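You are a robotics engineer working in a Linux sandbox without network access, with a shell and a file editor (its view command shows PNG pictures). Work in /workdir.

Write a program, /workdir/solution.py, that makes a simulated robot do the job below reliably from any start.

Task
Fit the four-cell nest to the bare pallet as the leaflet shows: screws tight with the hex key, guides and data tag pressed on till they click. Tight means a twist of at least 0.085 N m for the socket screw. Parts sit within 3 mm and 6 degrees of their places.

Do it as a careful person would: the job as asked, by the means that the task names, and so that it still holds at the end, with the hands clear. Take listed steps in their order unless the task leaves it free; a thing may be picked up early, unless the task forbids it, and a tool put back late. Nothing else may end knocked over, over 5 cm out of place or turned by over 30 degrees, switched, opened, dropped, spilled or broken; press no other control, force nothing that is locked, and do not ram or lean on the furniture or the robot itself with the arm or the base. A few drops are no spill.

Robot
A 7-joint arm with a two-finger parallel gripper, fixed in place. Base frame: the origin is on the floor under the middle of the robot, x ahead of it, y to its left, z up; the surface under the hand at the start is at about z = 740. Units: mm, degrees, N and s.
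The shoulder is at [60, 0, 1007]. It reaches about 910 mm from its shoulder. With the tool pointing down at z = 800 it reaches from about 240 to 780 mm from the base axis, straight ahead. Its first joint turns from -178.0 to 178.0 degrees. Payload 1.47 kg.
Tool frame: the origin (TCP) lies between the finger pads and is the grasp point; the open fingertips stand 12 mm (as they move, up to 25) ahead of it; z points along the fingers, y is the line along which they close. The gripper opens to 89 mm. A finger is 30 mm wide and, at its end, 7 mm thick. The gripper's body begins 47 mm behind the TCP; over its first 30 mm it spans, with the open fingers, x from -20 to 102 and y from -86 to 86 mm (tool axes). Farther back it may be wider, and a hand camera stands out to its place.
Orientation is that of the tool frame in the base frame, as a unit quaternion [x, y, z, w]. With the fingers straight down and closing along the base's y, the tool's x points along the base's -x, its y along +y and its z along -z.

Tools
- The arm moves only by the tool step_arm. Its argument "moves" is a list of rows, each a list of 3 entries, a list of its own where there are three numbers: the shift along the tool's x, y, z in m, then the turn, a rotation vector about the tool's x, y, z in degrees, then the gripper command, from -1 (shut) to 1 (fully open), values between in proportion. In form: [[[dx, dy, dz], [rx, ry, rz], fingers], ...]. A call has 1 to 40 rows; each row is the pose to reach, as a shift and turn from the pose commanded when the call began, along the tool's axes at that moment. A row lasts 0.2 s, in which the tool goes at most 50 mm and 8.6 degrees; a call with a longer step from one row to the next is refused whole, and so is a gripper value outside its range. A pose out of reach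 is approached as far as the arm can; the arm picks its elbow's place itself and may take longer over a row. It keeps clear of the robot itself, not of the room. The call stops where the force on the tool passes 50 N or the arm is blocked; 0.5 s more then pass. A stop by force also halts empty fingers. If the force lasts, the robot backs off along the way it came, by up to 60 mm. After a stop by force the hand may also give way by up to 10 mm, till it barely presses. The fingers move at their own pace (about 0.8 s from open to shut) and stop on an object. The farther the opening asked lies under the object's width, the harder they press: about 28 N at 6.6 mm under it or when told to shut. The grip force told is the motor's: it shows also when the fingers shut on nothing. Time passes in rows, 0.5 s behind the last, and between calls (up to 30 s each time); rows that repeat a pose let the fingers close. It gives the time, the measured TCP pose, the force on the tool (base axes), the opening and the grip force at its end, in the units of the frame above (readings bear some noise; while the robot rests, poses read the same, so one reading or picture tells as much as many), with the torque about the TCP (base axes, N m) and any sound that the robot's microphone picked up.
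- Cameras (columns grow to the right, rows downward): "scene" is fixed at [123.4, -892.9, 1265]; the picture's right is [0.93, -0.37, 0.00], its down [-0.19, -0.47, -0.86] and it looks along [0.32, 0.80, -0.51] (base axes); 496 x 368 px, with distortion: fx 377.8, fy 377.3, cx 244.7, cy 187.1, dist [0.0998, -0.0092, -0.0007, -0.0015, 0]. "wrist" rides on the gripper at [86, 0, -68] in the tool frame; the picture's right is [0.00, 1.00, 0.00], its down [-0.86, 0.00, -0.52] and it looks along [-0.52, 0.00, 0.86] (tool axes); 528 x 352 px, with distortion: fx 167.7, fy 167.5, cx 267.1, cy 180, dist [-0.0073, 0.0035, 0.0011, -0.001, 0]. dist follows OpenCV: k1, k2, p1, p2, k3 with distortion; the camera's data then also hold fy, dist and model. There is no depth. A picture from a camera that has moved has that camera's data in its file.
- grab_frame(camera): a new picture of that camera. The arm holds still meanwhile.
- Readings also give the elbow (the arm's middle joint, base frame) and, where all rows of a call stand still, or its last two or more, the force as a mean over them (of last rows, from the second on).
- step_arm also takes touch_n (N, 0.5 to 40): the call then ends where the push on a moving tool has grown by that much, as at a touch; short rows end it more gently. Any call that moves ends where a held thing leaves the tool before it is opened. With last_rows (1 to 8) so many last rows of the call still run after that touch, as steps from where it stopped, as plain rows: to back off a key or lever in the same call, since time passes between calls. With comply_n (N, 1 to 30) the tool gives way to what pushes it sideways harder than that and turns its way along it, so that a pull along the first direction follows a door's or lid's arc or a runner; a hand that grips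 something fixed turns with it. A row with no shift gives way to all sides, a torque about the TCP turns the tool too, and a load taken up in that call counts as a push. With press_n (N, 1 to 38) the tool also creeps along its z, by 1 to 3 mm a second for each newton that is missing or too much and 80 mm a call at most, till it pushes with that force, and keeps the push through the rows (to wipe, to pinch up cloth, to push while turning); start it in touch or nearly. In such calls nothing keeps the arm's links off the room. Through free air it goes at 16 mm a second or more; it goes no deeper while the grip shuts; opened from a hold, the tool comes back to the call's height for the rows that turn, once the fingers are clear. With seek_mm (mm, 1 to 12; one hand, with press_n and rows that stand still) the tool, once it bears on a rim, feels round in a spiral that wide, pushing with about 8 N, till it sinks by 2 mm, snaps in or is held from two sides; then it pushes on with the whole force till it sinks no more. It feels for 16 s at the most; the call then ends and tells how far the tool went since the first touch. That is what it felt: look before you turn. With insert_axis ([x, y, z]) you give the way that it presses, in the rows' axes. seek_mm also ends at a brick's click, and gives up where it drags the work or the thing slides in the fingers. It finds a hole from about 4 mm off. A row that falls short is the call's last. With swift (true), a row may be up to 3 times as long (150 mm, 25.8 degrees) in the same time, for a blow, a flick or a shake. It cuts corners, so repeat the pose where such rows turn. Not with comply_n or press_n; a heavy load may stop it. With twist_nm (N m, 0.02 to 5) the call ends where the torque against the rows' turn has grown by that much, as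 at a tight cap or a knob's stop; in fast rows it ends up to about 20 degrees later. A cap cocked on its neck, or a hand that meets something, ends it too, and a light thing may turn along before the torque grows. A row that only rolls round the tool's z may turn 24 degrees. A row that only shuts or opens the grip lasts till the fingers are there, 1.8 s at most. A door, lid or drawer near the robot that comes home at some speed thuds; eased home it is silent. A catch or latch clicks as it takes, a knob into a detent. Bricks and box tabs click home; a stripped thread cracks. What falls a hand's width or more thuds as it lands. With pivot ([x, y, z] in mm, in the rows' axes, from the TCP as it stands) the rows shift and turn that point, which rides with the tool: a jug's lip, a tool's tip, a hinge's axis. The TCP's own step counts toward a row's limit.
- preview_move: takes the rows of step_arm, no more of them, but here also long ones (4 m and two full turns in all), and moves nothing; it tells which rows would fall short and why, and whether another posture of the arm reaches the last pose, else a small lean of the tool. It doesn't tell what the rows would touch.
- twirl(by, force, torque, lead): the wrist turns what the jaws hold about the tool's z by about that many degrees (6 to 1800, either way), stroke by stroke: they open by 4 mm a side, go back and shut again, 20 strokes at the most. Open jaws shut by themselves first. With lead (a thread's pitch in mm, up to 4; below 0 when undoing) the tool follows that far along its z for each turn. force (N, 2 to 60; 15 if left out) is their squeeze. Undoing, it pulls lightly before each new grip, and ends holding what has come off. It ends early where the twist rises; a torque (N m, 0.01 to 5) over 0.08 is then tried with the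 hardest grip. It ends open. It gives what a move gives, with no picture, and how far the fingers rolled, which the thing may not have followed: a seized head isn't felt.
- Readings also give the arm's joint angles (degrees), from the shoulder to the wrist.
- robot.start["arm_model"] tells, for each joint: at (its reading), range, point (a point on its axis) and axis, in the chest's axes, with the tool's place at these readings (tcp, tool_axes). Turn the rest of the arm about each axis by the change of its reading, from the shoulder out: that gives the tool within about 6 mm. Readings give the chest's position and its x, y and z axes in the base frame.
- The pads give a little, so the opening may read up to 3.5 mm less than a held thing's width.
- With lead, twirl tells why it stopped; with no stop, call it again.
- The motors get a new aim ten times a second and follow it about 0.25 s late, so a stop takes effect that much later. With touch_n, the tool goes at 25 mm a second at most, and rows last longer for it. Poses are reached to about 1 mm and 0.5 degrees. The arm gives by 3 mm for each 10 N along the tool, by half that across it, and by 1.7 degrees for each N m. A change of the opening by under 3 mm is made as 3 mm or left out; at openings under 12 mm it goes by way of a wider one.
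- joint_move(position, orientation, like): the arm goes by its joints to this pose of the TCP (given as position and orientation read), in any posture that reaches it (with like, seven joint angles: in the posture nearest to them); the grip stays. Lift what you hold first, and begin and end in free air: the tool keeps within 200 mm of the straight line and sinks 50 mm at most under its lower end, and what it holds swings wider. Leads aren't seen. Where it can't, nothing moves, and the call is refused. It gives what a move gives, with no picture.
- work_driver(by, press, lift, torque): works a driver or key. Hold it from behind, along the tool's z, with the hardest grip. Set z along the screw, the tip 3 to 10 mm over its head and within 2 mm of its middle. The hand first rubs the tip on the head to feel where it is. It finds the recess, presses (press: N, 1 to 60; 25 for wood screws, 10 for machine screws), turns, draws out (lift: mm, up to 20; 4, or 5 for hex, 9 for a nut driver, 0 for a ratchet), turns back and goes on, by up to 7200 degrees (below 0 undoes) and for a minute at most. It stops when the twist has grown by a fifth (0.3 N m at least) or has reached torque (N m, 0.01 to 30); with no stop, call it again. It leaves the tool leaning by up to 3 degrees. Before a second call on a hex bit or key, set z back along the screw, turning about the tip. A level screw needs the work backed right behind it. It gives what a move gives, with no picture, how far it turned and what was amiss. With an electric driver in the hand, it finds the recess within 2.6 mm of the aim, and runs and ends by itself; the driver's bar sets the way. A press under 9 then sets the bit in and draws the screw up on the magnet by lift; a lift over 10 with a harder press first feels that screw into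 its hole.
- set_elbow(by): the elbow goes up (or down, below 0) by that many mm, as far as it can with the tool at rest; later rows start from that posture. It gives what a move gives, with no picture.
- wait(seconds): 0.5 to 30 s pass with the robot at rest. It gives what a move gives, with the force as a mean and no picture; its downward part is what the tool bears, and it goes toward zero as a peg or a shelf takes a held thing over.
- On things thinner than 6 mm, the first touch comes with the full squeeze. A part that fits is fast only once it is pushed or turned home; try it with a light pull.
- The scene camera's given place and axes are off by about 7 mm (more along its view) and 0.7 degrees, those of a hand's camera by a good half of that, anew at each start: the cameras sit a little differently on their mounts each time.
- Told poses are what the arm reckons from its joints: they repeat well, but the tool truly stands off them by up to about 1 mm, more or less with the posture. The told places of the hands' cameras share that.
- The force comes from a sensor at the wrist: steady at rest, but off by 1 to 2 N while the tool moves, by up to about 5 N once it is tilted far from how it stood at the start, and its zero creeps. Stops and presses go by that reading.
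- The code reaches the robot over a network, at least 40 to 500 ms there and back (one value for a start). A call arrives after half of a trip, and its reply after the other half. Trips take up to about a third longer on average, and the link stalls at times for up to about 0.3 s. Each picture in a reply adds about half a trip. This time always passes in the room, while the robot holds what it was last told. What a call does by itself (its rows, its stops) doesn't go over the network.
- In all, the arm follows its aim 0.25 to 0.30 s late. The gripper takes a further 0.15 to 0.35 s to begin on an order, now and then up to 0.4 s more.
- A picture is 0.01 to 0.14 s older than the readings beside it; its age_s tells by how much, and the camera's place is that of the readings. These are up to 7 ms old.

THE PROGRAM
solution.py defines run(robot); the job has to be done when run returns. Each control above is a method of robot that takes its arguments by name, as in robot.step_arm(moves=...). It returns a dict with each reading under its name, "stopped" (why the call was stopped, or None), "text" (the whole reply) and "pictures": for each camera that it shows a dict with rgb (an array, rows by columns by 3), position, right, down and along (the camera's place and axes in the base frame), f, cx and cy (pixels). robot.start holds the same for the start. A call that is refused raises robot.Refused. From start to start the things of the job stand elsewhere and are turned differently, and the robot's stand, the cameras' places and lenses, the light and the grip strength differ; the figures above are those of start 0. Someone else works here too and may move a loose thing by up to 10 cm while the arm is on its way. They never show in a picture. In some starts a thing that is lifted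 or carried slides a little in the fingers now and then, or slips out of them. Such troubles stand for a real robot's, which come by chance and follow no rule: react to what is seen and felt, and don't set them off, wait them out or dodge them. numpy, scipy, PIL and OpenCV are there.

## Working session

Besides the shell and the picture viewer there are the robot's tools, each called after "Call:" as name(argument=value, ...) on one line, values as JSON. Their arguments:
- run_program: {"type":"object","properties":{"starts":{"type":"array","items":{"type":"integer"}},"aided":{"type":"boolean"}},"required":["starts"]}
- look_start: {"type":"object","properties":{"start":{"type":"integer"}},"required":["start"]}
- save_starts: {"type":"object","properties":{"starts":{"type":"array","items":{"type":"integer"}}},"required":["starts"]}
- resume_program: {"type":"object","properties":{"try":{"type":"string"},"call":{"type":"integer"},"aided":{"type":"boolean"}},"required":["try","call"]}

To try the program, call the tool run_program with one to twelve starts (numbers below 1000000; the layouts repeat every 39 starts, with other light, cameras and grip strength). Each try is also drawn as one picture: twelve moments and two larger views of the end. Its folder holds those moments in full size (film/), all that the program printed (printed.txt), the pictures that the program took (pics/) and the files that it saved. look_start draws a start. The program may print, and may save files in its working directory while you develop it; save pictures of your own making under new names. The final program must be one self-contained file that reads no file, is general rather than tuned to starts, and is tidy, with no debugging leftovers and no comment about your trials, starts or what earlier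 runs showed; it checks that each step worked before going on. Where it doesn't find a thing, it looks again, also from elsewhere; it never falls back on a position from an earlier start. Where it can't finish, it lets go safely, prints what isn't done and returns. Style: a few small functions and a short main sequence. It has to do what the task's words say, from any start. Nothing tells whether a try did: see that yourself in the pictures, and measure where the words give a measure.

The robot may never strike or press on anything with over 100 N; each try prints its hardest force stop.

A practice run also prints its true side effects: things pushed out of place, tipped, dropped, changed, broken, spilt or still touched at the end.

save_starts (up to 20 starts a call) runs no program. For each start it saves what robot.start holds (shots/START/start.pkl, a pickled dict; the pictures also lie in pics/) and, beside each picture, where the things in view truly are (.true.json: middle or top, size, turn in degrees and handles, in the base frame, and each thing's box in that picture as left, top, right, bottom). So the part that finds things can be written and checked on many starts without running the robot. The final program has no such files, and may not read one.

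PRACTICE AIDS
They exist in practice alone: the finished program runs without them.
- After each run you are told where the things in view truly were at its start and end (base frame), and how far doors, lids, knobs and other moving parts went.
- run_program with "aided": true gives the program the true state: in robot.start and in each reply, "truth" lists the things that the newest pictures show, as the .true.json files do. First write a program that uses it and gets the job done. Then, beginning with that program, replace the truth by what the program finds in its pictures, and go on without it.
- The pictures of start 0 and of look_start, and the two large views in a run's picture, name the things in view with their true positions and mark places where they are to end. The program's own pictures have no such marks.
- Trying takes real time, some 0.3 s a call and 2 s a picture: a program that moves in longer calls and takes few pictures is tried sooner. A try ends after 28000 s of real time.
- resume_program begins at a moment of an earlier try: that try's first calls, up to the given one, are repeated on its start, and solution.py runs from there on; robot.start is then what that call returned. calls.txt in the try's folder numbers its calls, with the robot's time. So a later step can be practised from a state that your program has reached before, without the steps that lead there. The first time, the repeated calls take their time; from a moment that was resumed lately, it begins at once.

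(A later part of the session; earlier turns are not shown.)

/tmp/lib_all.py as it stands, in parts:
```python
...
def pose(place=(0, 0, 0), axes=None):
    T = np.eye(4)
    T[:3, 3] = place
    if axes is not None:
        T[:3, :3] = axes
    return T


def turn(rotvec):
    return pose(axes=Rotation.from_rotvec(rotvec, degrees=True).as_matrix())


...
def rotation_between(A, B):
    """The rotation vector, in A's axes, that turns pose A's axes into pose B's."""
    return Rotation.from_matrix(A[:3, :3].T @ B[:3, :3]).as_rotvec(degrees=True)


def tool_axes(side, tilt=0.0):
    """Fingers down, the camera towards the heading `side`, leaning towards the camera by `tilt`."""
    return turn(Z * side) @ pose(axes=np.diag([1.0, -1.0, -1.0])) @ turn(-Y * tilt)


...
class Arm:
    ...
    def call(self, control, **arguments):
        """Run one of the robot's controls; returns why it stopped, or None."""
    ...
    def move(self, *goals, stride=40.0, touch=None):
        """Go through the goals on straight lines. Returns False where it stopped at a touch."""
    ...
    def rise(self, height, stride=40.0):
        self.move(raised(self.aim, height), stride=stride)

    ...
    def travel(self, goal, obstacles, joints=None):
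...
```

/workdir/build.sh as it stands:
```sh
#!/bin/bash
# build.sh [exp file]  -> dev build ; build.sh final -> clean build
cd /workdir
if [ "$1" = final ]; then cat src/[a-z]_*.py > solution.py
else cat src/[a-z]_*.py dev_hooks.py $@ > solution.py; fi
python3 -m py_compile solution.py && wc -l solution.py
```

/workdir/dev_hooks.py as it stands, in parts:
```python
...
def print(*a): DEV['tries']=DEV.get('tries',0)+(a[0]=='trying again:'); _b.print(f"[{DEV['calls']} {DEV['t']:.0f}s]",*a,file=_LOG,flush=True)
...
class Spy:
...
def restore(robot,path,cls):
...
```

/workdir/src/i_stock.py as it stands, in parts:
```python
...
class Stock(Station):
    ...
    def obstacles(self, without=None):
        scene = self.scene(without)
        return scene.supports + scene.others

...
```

Call:
resume_program(try="023_start4", call=230, aided=true)

```text
start 4: the program ran to its end; ended at 699 s after 110 calls; force stops 0; side effects: pa key is still touched; picture: runs/024_start4/film.png
truly, at the start (base frame, mm): nest rail middle [106.0, 660.0, 751.0], turned 46.0 degrees; stop post middle [396.0, 172.0, 756.0], turned 43.0 degrees; stop post middle [389.0, 212.0, 756.0], turned -145.0 degrees; nest rail middle [37.0, 747.0, 751.0], turned 27.0 degrees; stop post middle [432.0, 114.0, 756.0], turned -80.0 degrees; stop post middle [470.0, 87.0, 756.0], turned 43.0 degrees; coding peg middle [711.0, 198.0, 759.0], turned 126.0 degrees; side guide middle [142.0, 460.0, 749.0], turned 0.0 degrees; socket screw middle [455.0, 140.0, 744.0], turned -138.0 degrees; socket screw middle [459.0, 240.0, 746.0], turned 59.0 degrees; side guide middle [299.0, 273.0, 749.0], turned 71.0 degrees; socket screw middle [551.0, 192.0, 748.0], turned 43.0 degrees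; socket screw middle [754.0, 379.0, 744.0], turned -67.0 degrees; data tag middle [52.0, 501.0, 748.0], turned 146.0 degrees; bare pallet middle [344.0, 493.0, 761.0], turned -45.0 degrees
truly, at the end (base frame, mm): nest rail middle [376.0, 525.0, 781.0], turned -45.0 degrees; stop post middle [396.0, 172.0, 756.0], turned 43.0 degrees; stop post middle [389.0, 212.0, 756.0], turned -145.0 degrees; nest rail middle [312.0, 461.0, 781.0], turned -45.0 degrees; stop post middle [432.0, 114.0, 756.0], turned -80.0 degrees; stop post middle [470.0, 87.0, 756.0], turned 43.0 degrees; coding peg middle [711.0, 198.0, 759.0], turned 126.0 degrees; side guide middle [142.0, 460.0, 749.0], turned 0.0 degrees; socket screw middle [300.0, 601.0, 786.0], turned -161.0 degrees; socket screw middle [389.0, 385.0, 786.0], turned -53.0 degrees; side guide middle [299.0, 273.0, 749.0], turned 71.0 degrees; socket screw middle [236.0, 537.0, 786.0], turned -124.0 degrees; socket screw middle [453.0, 448.0, 783.0], turned -69.0 degrees; data tag middle [52.0, 501.0, 748.0], turned 146.0 degrees; hex key middle [452.0, 444.0, 859.0], turned -98.0 degrees; bare pallet middle [344.0, 493.0, 761.0], turned -45.0 degrees
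```

```bash
cd /workdir; cut -c1-150 runs/024_start4/log.txt | sed 's/array//'
```

```text
[234 410s]     near 0 [-0.3 -0.4 -0. ] m0.79
[234 410s] take hex key [390.  30.  26.] m0.79 cost 0.0 w 18 33 tilts -1 0 to [390.  30.  26.] view 2
[238 417s]     near 2 [ 0.2 -0.1  0. ] m0.81
[240 421s]     felt None
[242 423s]    width 18.0
[245 428s]     key tip in tool [-1.7  0.  99.3]
[245 428s]     hold hex key true-est [-1.08 -1.02  1.12] tilt 1 1.2 yaw -151.0 -151.2 ('in tool', ([ 1.4, -0.4, -1.1]))
[245 428s] free [ 1.   0.9 20.6] [ 0.8 -1.4 -0.2] [  46.1   26.2    3.3   89.2   -1.6   64.6 -159.1]
[247 432s] cmd -1.4 0 hover [-0.8  0.   4. ] end [-1.5  0.3 -0.9] [ 0.6 -1.1  3.1]
[250 440s] cmd -0.7 0 hover [-1.2 -0.5  1.4] end [-0.6  0.2 -1.1] [ 0.4 -1.2  3.3]
[253 447s] cmd 0 0 hover [-0.1  0.2  1.3] end [ 0.9 -0.8 -2.3] [ 1.9 -1.2  2.9]
[256 454s] cmd 0.7 0 hover [0.1 0.6 2.1] end [-0.4  0.1 -1.5] [ 0.5 -0.9  3. ]
[259 461s] cmd 1.4 0 hover [ 1.4 -0.1  1.5] end [ 1.  -0.6 -2.7] [-0.7 -2.6  1.8]
[262 468s] cmd -1.4 -0.7 hover [-0.6  0.6  1.9] end [ 1.  -0.8 -2.9] [ 2.6 -2.2  2.7]
[265 475s] cmd -0.7 -0.7 hover [-2.3  0.3  1.8] end [-2.2  0.2 -2. ] [ 0.6 -1.5  3.1]
[268 482s] cmd 0 -0.7 hover [-0.4 -0.7  1.7] end [-0.7 -1.2 -2.1] [ 0.7 -1.7  3. ]
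[271 489s] cmd 0.7 -0.7 hover [ 1.8 -0.5  1.6] end [ 1.  -1.1 -5.2] [ 0.5 -1.3  0.2]
[274 496s] cmd 1.4 -0.7 hover [ 2.3 -0.3  3.7] end [ 0.9 -0.8 -3.3] [-0.7 -2.6  3.8]
[277 504s] cmd -1.4 0.7 hover [0.1 1.8 1.8] end [ 0.1  1.6 -2.6] [ 0.4 -1.1  2.5]
[280 510s] cmd -0.7 0.7 hover [-1.4  1.1  2.1] end [-0.9  1.1 -2.6] [ 0.8 -1.2  3.6]
[283 518s] cmd 0 0.7 hover [-0.9  0.4  1.7] end [-0.1  0.3 -2.8] [ 0.2 -1.4  3.2]
[286 525s] cmd 0.7 0.7 hover [-0.   0.9  1.7] end [ 1.  -0.9 -5.4] [ 0.7 -3.3  3. ]
[289 532s] cmd 1.4 0.7 hover [1.5 1.5 1.1] end [ 1.2  0.3 -3.2] [ 0.7 -4.2  2.8]
[292 539s] cmd -1.4 -1.4 hover [-1.9  0.8  1.7] end [-1.1  1.2 -3.1] [ 0.5 -1.4  3.4]
[295 546s] cmd -0.7 -1.4 hover [-0.5 -2.3  2.2] end [-1.2 -1.6 -3.3] [ 0.6 -1.4  3.2]
[298 553s] cmd 0 -1.4 hover [-0.2 -1.4  1.9] end [ 0.2 -2.1 -3.3] [-0.2 -1.7  3.6]
[301 560s] cmd 0.7 -1.4 hover [ 1.1 -1.6  1.9] end [ 0.7 -0.8 -4.5] [ 1.5 -1.2  3.2]
[304 568s] cmd 1.4 -1.4 hover [ 1.8 -1.4  2.3] end [ 0.9 -0.9 -4.3] [-0.1  0.   2.2]
[307 575s] cmd -1.4 1.4 hover [-0.8  0.2  1.3] end [-0.9  0.7 -3.6] [ 0.  -1.1  2.8]
[310 582s] cmd -0.7 1.4 hover [-0.3  0.7  2.2] end [ 0.8 -0.3 -4.4] [ 2.2 -3.5  2.7]
[313 589s] cmd 0 1.4 hover [-1.   2.3  2.3] end [-1.   3.  -3.7] [ 0.7 -1.   2.7]
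[316 596s] cmd 0.7 1.4 hover [0.2 1.3 1.3] end [ 1.1 -0.6 -7.1] [ 1.1 -5.1  3.4]
[319 603s] cmd 1.4 1.4 hover [0.1 3.6 1.9] end [ 1.2  3.2 -3.8] [ 0.8 -1.5  3.5]
[321 604s]     key tip in tool [-1.1  0.  99. ]
[321 604s]     hold hex key true-est [-0.82  0.64  0.36] tilt 1 0.9 yaw 129.0 128.9 ('in tool', ([ 1. , -0.2, -0.3]))
[323 616s] spiral 0 end [ 0.2  0.9 -7.7] [0.8 1.1 3. ] 143.6
[326 633s] spiral 60 end [-0.1  0.4 -8.3] [ 2.1 -1.7  3.1] 133.2
[329 649s] spiral 120 end [-0.2  1.4 -8.4] [ 2.6 -0.7  3.4] 133.8
[332 665s] spiral 180 end [-0.6  1.7 -8.6] [4.  2.1 2. ] 134.0
[335 681s] spiral 240 end [-0.5  1.8 -8.6] [2.5 3.8 1.9] 132.8
[338 698s] spiral 300 end [-0.9 -2.9 -5. ] [ 0.9 -1.6  3.2] 133.3
[340 699s]     key tip in tool [-0.7  0.  98.4]
[340 699s]     hold hex key true-est [-0.23 -0.69  1.03] tilt 0 0.2 yaw -98.0 -98.2 ('in tool', ([ 0.7,  0.1, -1. ]))
```

```bash
cd /workdir && cat > exp_sag.py <<'E'
def run(robot):
    robot=Spy(robot); DEV['limit']=1500
    job=restore(robot,'/workdir/runs/023_start4/state230.pkl',Job); arm=job.arm
    def err(): return np.r_[arm.tool[:3,3]-arm.aim[:3,3], arm.aim[:3,:3]@rotation_between(arm.aim,arm.tool)].round(1).tolist()
    for (x,y),side,tilt in (((108,45),0,0),((108,45),150,0),((-108,-45),90,50),((-108,45),90,-65),((100,-150),0,0)):
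        T=job.pallet@pose((x,y,150))@tool_axes(side,tilt)
        try: arm.travel(T,job.obstacles())
        except Trouble as t: print(t); continue
        a=err(); arm.call('wait',seconds=1); print((x,y,side,tilt),'joint',a,'waited',err())
        arm.rise(-30); a=err(); arm.call('wait',seconds=1); print('   down',a,'waited',err())
        arm.rise(-10,stride=1.5); print('   slow',err())
        out=[]
        for d in (X,-X,Y,-Y): arm.move(pose(2*d)@arm.aim); out.append(err()[:3])
        print('   side',out)
        arm.rise(40); print('   up',err())
        if tilt==0:
            s=-np.sign(arm.joints[6])
            T0=arm.aim
            for k in (1,2,3): arm.move(T0@turn(Z*s*60*k)); print('   roll',k,err(),arm.joints[[2,6]])
E
./build.sh dev_trace.py exp_sag.py
```

```text
1938 solution.py
```

Call:
resume_program(try="023_start4", call=230)

```text
start 4: the program ran to its end; ended at 478 s after 49 calls; force stops 0; side effects: none; picture: runs/025_start4/film.png
truly, at the start (base frame, mm): nest rail middle [106.0, 660.0, 751.0], turned 46.0 degrees; stop post middle [396.0, 172.0, 756.0], turned 43.0 degrees; stop post middle [389.0, 212.0, 756.0], turned -145.0 degrees; nest rail middle [37.0, 747.0, 751.0], turned 27.0 degrees; stop post middle [432.0, 114.0, 756.0], turned -80.0 degrees; stop post middle [470.0, 87.0, 756.0], turned 43.0 degrees; coding peg middle [711.0, 198.0, 759.0], turned 126.0 degrees; side guide middle [142.0, 460.0, 749.0], turned 0.0 degrees; socket screw middle [455.0, 140.0, 744.0], turned -138.0 degrees; socket screw middle [459.0, 240.0, 746.0], turned 59.0 degrees; side guide middle [299.0, 273.0, 749.0], turned 71.0 degrees; socket screw middle [551.0, 192.0, 748.0], turned 43.0 degrees; socket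 screw middle [754.0, 379.0, 744.0], turned -67.0 degrees; data tag middle [52.0, 501.0, 748.0], turned 146.0 degrees; bare pallet middle [344.0, 493.0, 761.0], turned -45.0 degrees
truly, at the end (base frame, mm): nest rail middle [376.0, 525.0, 781.0], turned -45.0 degrees; stop post middle [396.0, 172.0, 756.0], turned 43.0 degrees; stop post middle [389.0, 212.0, 756.0], turned -145.0 degrees; nest rail middle [312.0, 461.0, 781.0], turned -45.0 degrees; stop post middle [432.0, 114.0, 756.0], turned -80.0 degrees; stop post middle [470.0, 87.0, 756.0], turned 43.0 degrees; coding peg middle [711.0, 198.0, 759.0], turned 126.0 degrees; side guide middle [142.0, 460.0, 749.0], turned 0.0 degrees; socket screw middle [389.0, 385.0, 786.0], turned -53.0 degrees; side guide middle [299.0, 273.0, 749.0], turned 71.0 degrees; socket screw middle [453.0, 448.0, 786.0], turned -114.0 degrees; data tag middle [52.0, 501.0, 748.0], turned 146.0 degrees; bare pallet middle [344.0, 493.0, 761.0], turned -45.0 degrees; hex key middle [641.0, 238.0, 796.0], turned 45.0 degrees
```

```bash
cd /workdir; cut -d']' -f2- runs/025_start4/log.txt | sed 's/, / /g'
```

```text
 (108 45 0 0) joint [-0.1 0.2 -0.3 -0.0 -0.1 -0.1] waited [-0.1 0.2 -0.3 -0.1 -0.2 -0.1]
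    down [0.2 0.7 0.8 -0.1 -0.2 -0.1] waited [0.3 0.6 0.6 -0.1 -0.2 -0.1]
    slow [-0.7 0.1 0.3 -0.1 -0.2 -0.1]
    side [[0.1 0.2 0.4] [-0.3 0.6 0.5] [-0.2 0.6 0.7] [-0.1 0.3 0.7]]
    up [-0.3 0.1 -0.0 -0.1 -0.2 -0.2]
    roll 1 [0.5 0.7 -0.0 0.0 0.0 -0.0] [ 9.8 36.9]
    roll 2 [-0.2 0.3 0.7 0.1 -0.2 -0.1] [ 19.4 -20. ]
    roll 3 [0.2 -0.0 0.7 0.0 0.0 -0.0] [ 29.4 -76.8]
 (108 45 150 0) joint [-0.5 -0.1 0.5 -0.1 0.1 -0.2] waited [-0.1 -0.1 0.6 -0.0 0.2 -0.0]
    down [-0.2 -0.4 0.5 -0.0 0.2 -0.0] waited [-0.1 -0.2 1.0 -0.0 0.2 -0.0]
    slow [0.0 0.5 -0.2 -0.0 0.2 -0.0]
    side [[0.5 -0.1 0.3] [0.0 0.5 -0.0] [-0.2 0.5 0.4] [0.2 0.3 0.2]]
    up [-0.2 -0.0 0.1 0.0 0.0 -0.0]
    roll 1 [-0.3 0.2 0.3 0.2 0.2 -0.1] [-5.6  2. ]
    roll 2 [0.5 0.3 0.5 -0.1 0.0 -0.0] [-16.8  58.5]
    roll 3 [0.2 0.7 -0.2 0.1 0.1 -0.3] [-25.3 115.9]
 the pose is out of reach
 (-108 45 90 -65) joint [-0.1 0.2 0.4 -0.0 -0.1 0.0] waited [0.0 0.2 0.3 0.1 -0.2 -0.1]
    down [0.2 0.8 0.3 0.1 -0.0 -0.0] waited [0.2 0.5 -0.0 0.1 -0.1 -0.2]
    slow [-0.4 0.1 -0.1 0.0 -0.1 -0.1]
    side [[0.0 0.6 -0.1] [-0.2 0.3 0.1] [-0.7 0.2 -0.2] [0.1 0.2 0.2]]
    up [-0.1 0.1 -0.3 -0.1 0.1 -0.0]
 (100 -150 0 0) joint [0.1 -0.0 0.5 0.3 0.0 -0.0] waited [0.1 0.2 0.4 0.1 -0.0 -0.0]
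    down [0.1 0.4 0.2 0.1 -0.0 -0.0] waited [0.1 0.2 0.2 0.1 -0.0 -0.0]
    slow [-0.1 -0.0 -0.4 0.1 -0.0 -0.0]
    side [[0.0 0.3 -0.2] [-0.1 -0.0 0.4] [-0.3 0.5 0.3] [0.5 0.2 0.7]]
    up [0.0 -0.0 0.1 0.2 -0.1 -0.0]
    roll 1 [0.2 -0.0 -0.1 0.1 0.1 0.1] [-1.9 36.8]
    roll 2 [0.1 -0.0 -0.2 -0.1 0.1 0.1] [ -5.1 -22.6]
    roll 3 [0.0 0.1 -0.1 -0.2 -0.2 0.1] [ -8.3 -81.8]
```

```bash
cd /workdir && wc -l src/* && cat build.sh && cat src/a_geometry.py src/b_models.py
```

```text
  153 src/a_geometry.py
  133 src/b_models.py
   64 src/c_kinematics.py
  157 src/d_camera.py
  206 src/e_finding.py
  173 src/f_arm.py
  179 src/g_station.py
  214 src/h_planning.py
  132 src/i_stock.py
  159 src/j_handling.py
  246 src/k_job.py
   13 src/z_main.py
 1829 total
#!/bin/bash
# build.sh [exp file]  -> dev build ; build.sh final -> clean build
cd /workdir
if [ "$1" = final ]; then cat src/[a-z]_*.py > solution.py
else cat src/[a-z]_*.py dev_hooks.py $@ > solution.py; fi
python3 -m py_compile solution.py && wc -l solution.py
"""Fit the four-cell nest to the bare pallet.

The hand camera is calibrated on the pallet's holes and finds the loose parts. Each part is
grasped so that one turn of the hand brings it to its place; where that is not possible it is
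first laid down in a better pose. Lengths are in mm, angles in degrees, poses are 4 x 4 matrices
in the robot's base frame.
"""
import itertools
from dataclasses import dataclass, field

import cv2
import numpy as np
from scipy.optimize import least_squares
from scipy.spatial.transform import Rotation

X, Y, Z = np.eye(3)


class Trouble(Exception):
    """A step did not work; it may be tried again."""


# ---------------------------------------------------------------- geometry

def pose(place=(0, 0, 0), axes=None):
    T = np.eye(4)
    T[:3, 3] = place
    if axes is not None:
        T[:3, :3] = axes
    return T


def turn(rotvec):
    return pose(axes=Rotation.from_rotvec(rotvec, degrees=True).as_matrix())


def nudged(T, step):
    """T shifted by step[:3] and turned about its own origin by step[3:], in base axes."""
    return pose(T[:3, 3] + step[:3], turn(step[3:6])[:3, :3] @ T[:3, :3])


def raised(T, height):
    return pose((0, 0, height)) @ T


def apply(T, points):
    return np.asarray(points, float) @ T[:3, :3].T + T[:3, 3]


def inverse(T):
    return np.linalg.inv(T)


def unit(v):
    return v / np.linalg.norm(v, axis=-1, keepdims=True)


def distance(a, b):
    return np.linalg.norm(np.subtract(a, b), axis=-1)


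def heading(v):
    return np.degrees(np.arctan2(v[..., 1], v[..., 0]))


def angle_between(a, b):
    return np.degrees(np.arccos(np.clip(np.sum(a * b, axis=-1), -1, 1)))


def wrapped(angle):
    return (angle + 180) % 360 - 180


def rotation_between(A, B):
    """The rotation vector, in A's axes, that turns pose A's axes into pose B's."""
    return Rotation.from_matrix(A[:3, :3].T @ B[:3, :3]).as_rotvec(degrees=True)


def tool_axes(side, tilt=0.0):
    """Fingers down, the camera towards the heading `side`, leaning towards the camera by `tilt`."""
    return turn(Z * side) @ pose(axes=np.diag([1.0, -1.0, -1.0])) @ turn(-Y * tilt)


@dataclass
class Boxes:
    """Oriented boxes: poses (..., n, 4, 4) and half sizes (n, 3)."""
    poses: np.ndarray
    halves: np.ndarray

    @staticmethod
    def of(*extents):
        """From (x0, x1, y0, y1, z0, z1) extents."""
        limits = np.array(extents, float).reshape(-1, 3, 2)
        poses = np.array([pose(middle) for middle in limits.mean(2)]).reshape(-1, 4, 4)
        return Boxes(poses, np.abs(limits[..., 1] - limits[..., 0]) / 2)

    def __add__(self, other):
        return Boxes(np.concatenate([self.poses, other.poses]), np.concatenate([self.halves, other.halves]))

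    def at(self, T):
        return Boxes(T[..., None, :, :] @ self.poses, self.halves)

    def grown(self, by):
        return Boxes(self.poses, self.halves + by)

    def above(self, height):
        """Those of the boxes that stand higher."""
        higher = self.poses[:, 2, 3] + np.sum(np.abs(self.poses[:, 2, :3]) * self.halves, 1) > height
        return Boxes(self.poses[higher], self.halves[higher])

    def gap(self, fixed, enough=30.0):
        """Clearance to the fixed boxes, by separating axes, for each leading index of the poses."""
        lead, count = self.poses.shape[:-3], len(self.halves)
        if len(self.poses) > 150 and lead:
            return np.concatenate([Boxes(self.poses[i:i + 150], self.halves).gap(fixed, enough)
                                   for i in range(0, len(self.poses), 150)])
        poses = self.poses.reshape(-1, 4, 4)
        halves = np.tile(self.halves, (len(poses) // count, 1))
        offsets = np.einsum('abj,bjk->abk', poses[:, None, :3, 3] - fixed.poses[:, :3, 3], fixed.poses[:, :3, :3])
        outside = np.linalg.norm(np.maximum(np.abs(offsets) - fixed.halves, 0), axis=2)
        a, b = np.nonzero(outside - np.linalg.norm(halves, axis=1)[:, None] < enough)
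        R = fixed.poses[b, :3, :3].transpose(0, 2, 1) @ poses[a, :3, :3]
        t, ha, hb, Q = offsets[a, b], halves[a], fixed.halves[b], np.abs(R)
        gaps = np.maximum((np.abs(t) - hb - np.einsum('nij,nj->ni', Q, ha)).max(1),
                          (np.abs(np.einsum('ni,nij->nj', t, R)) - ha - np.einsum('ni,nij->nj', hb, Q)).max(1))
        for i, j in itertools.product(range(3), repeat=2):
            k, l, m, n = (i + 1) % 3, (i + 2) % 3, (j + 1) % 3, (j + 2) % 3
            apart = (np.abs(t[:, l] * R[:, k, j] - t[:, k] * R[:, l, j]) - hb[:, k] * Q[:, l, j]
                     - hb[:, l] * Q[:, k, j] - ha[:, m] * Q[:, i, n] - ha[:, n] * Q[:, i, m])
            norm = np.sqrt(np.maximum(1 - R[:, i, j] ** 2, 1e-9))
            gaps = np.where(norm > 0.05, np.maximum(gaps, apart / norm), gaps)
        least = np.full(len(poses) // count, enough)
        np.minimum.at(least, a // count, gaps)
        return least.reshape(lead)

    def top(self, points):
        """The height of the highest box under each point; the boxes are taken as level."""
        heights = np.full(points.shape[:-1], -np.inf)
        for T, half in zip(self.poses, self.halves):
            inside = (np.abs((points - T[:3, 3])[..., :2] @ T[:2, :2]) <= half[:2]).all(-1)
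            heights[inside] = np.maximum(heights[inside], T[2, 3] + half[2])
        return heights

    def ray_hits(self, eye, ends):
        """For each ray from eye to an end: the fraction of its length at which it meets a box."""
        start = np.einsum('bj,bjk->bk', eye - self.poses[:, :3, 3], self.poses[:, :3, :3])
        way = np.einsum('nj,bjk->nbk', ends - eye, self.poses[:, :3, :3])
        way = np.where(np.abs(way) < 1e-9, 1e-9, way)
        one, other = (-self.halves - start) / way, (self.halves - start) / way
        enter, leave = np.minimum(one, other).max(2), np.maximum(one, other).min(2)
        return np.where((enter < leave) & (enter > 0), enter, np.inf).min(1, initial=np.inf)


# ---------------------------------------------------------------- the hand

FULL_OPENING = 88.9
PAD_HALF_WIDTH = 15.2


def fingertip(opening):
    """How far the fingertips stand ahead of the TCP; they swing on 55 mm links."""
    return np.sqrt(55.0 ** 2 - (opening / 2 - 9) ** 2) - 29.9


def finger_boxes(narrow, wide=None):
    """The room that the fingers take while they move between two openings."""
    wide = narrow if wide is None else wide
    tip = max(fingertip(narrow), fingertip(wide))
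    back = min(fingertip(narrow), fingertip(wide))
    extents = []
    for s in (-1, 1):
        extents += [(-PAD_HALF_WIDTH, PAD_HALF_WIDTH, s * narrow / 2, s * (wide / 2 + 7), back - 40, tip),
                    (-11, 11, s * narrow / 2, s * (wide / 2 + 13), back - 40, tip - 8),
                    (-15, 15, s * narrow / 2, s * (wide / 2 + 22), back - 55, tip - 38),
                    (-8, 8, s * 20, s * (wide / 2 + 43), -100, tip - 50)]
    return Boxes.of(*extents)


PALM = Boxes.of((-23, 23, -52, 52, -75, -46), (-31, 31, -52, 52, -115, -75))
HAND_BODY = (PALM + Boxes.of((-39, 39, -52, 52, -150, -115), (-50, 50, -50, 50, -290, -150),
                             (-57, -30, -22, 22, -118, -79))
             + Boxes.of((-13, 13, -20, 20, -13, 13), (-70, 0, -8, 8, -7, 7)).at(pose((89, 0, -80)) @ turn(-Y * 31)))


def hand_boxes(narrow, wide=None):
    return finger_boxes(narrow, wide) + HAND_BODY


# ---------------------------------------------------------------- the station

# Pallet frame: origin in the middle of its top, x towards the coding holes, the 4 CELLS hole at -y.
BENCH_TOP = 740.0
PALLET_HEIGHT = 30.0
RAIL_HEIGHT = 22.0
SCREW_HOLES = [(108, 45), (-108, 45), (108, -45), (-108, -45)]
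POST_HOLES = [(71, 45), (-71, 45), (71, -45), (-71, -45)]
RAIL_PLACES = [(0, 45), (0, -45)]
GUIDE_PLACES = [(0, 85.5), (0, -85.5)]
FOUR_CELL_HOLE = (180, -40)
TAG_STUD = (-180, 0)
PALLET_DOTS = np.array([(x, y, 0, 3) for x, y in SCREW_HOLES] + [(180, y, 0, 4) for y in (-40, 0, 40)], float)
PALLET_BODY = Boxes.of((-219, 219, -120, 120, -30, 0), (-223, 223, -124, 124, -30, -14))
PALLET_PINS = Boxes.of(*[(x - r, x + r, y - r, y + r, 0, top) for x, y, r, top in
                         [(x, y, 4, 12) for x in (-30, 30) for _, y in RAIL_PLACES]
                         + [(x, y, 3, 10) for x in (-18, 18) for _, y in GUIDE_PLACES] + [(*TAG_STUD, 4, 8)]])

# Rack frame: origin on the bench under the key's stand, axes like the pallet's.
RACK_DOTS = np.array([(x, y, 18, r) for x in (-100, -55) for y, r in ((25, 4.2), (-20, 4.2), (-65, 3.1), (-110, 3.1))]
                     + [(0, -100, 18, 4.2)], float)
RACK_BODY = Boxes.of((-130, 40, -140, 60, 0, 4), (-118, -37, -128, 43, 0, 18),
                     (-15, 15, -115, -85, 0, 18), (-15, 15, -15, 15, 0, 40))
KEY_STAND = pose((0, 0, 56)) @ turn(Z * 90)
STAND_DEPTH = 36.0


# Leaflet frame: origin in the middle of the board's lower edge, y backwards.
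LEAFLET_BOXES = (Boxes.of((-213, 213, -3, 8, 0, 300)).at(turn(-X * 26.8))
                 + Boxes.of((-213, 213, 0, 196, 0, 6), (-213, 213, 70, 196, 0, 130)))


# ---------------------------------------------------------------- the parts

def block(*profile):
    """The corners of a body with the given (half length, half width, z) sections."""
    return np.array([(s * x, t * y, z) for x, y, z in profile for s in (-1, 1) for t in (-1, 1)], float)


def turned(*profile):
    """Points on a round body with the given (radius, z) corners."""
    angles = np.radians(np.arange(0, 360, 15))
    return np.array([(r * np.cos(a), r * np.sin(a), z) for r, z in profile for a in angles])


@dataclass(eq=False)
class Kind:
    """A kind of part. Its frame has the origin in the middle, and z up when it is fitted."""
    name: str
    solids: list            # convex pieces
    shown: int              # so many of the pieces have the kind's colour
    hues: tuple             # None for black
    mix: tuple              # weights of red, green and blue that make it stand out
    rests: list             # turns that lay it down stably
    seat: float             # the middle's height over the face that it is fitted on
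    is_round: bool = True

    def __post_init__(self):
        self.points = np.vstack(self.solids)
        self.boxes = Boxes.of(*[np.c_[s.min(0), s.max(0)].ravel() for s in self.solids])
        self.size = np.ptp(self.points, axis=0).max()
        self.rests = [raised(T, -apply(T, self.points)[:, 2].min()) for T in map(turn, self.rests)]


UPRIGHT, LYING, ON_END, INVERTED = 0 * X, 90 * X, 90 * Y, 180 * X
RAIL = Kind('rail', [block((122, 14, -11), (122, 14, 11))], 1, None, (1, 0, 0), [UPRIGHT, LYING], 11, False)
GUIDE = Kind('side guide', [block((32, 9, -20), (32, 9, 16), (28.3, 5.3, 20))], 1, (97, 112), (-1, 0, 1), [UPRIGHT, LYING, ON_END], 20, False)
TAG = Kind('data tag', [turned((15.5, -8), (16, -7), (16, 6.5), (14.5, 8))], 1, (11, 22), (1, 0, -1), [UPRIGHT, LYING], 8)
PEG = Kind('coding peg', [turned((10, -7), (10, 15), (7.3, 19)), turned((4, -19), (4, -7))], 1, (23, 33), (0, 1, -1),
           [UPRIGHT, LYING, INVERTED], 7)
POST = Kind('stop post', [turned((7.3, -5.5), (8, -4.5), (8, 11.3), (5.7, 16)), turned((4, -16), (4, -6))], 1, (34, 52), (0, 1, -1),
            [UPRIGHT, LYING, INVERTED], 4)
SCREW = Kind('screw', [turned((5, 11), (5, 17)), turned((2.4, -17), (3, -16), (3, 11))], 2, None, (-0.3, -0.4, -0.3),
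             [85.5 * X, INVERTED], -11)
KEY = Kind('hex key', [block((36, 5.5, 34), (32.5, 9, 34), (36, 5.5, 49.5), (32.5, 9, 49.5), (33.5, 3, 52), (30, 6.5, 52)),
                       turned((2.8, -52), (2.8, 34))], 1, (166, 184), (1, -1, 0), [UPRIGHT, 86 * X], 52, False)
KEY_SHAFT = Kind('shaft', KEY.solids[1:], 1, None, SCREW.mix, [], 52)
KEY_TIP = (0, 0, -52)
RAIL_DOTS = np.array([(s * x, 0, 11, r) for s in (-1, 1) for x, r in ((108, 3.3), (71, 4), (30, 4))], float)


@dataclass(eq=False)
class Part:
    kind: Kind
    pose: np.ndarray
    match: float = 1.0      # how well the pictures agree with it, from 0 to 1

    @property
    def place(self):
        return self.pose[:3, 3]

    def boxes(self):
        return self.kind.boxes.at(self.pose)

    def is_standing_key(self):
        return self.kind is KEY and self.pose[2, 2] > 0.95
```

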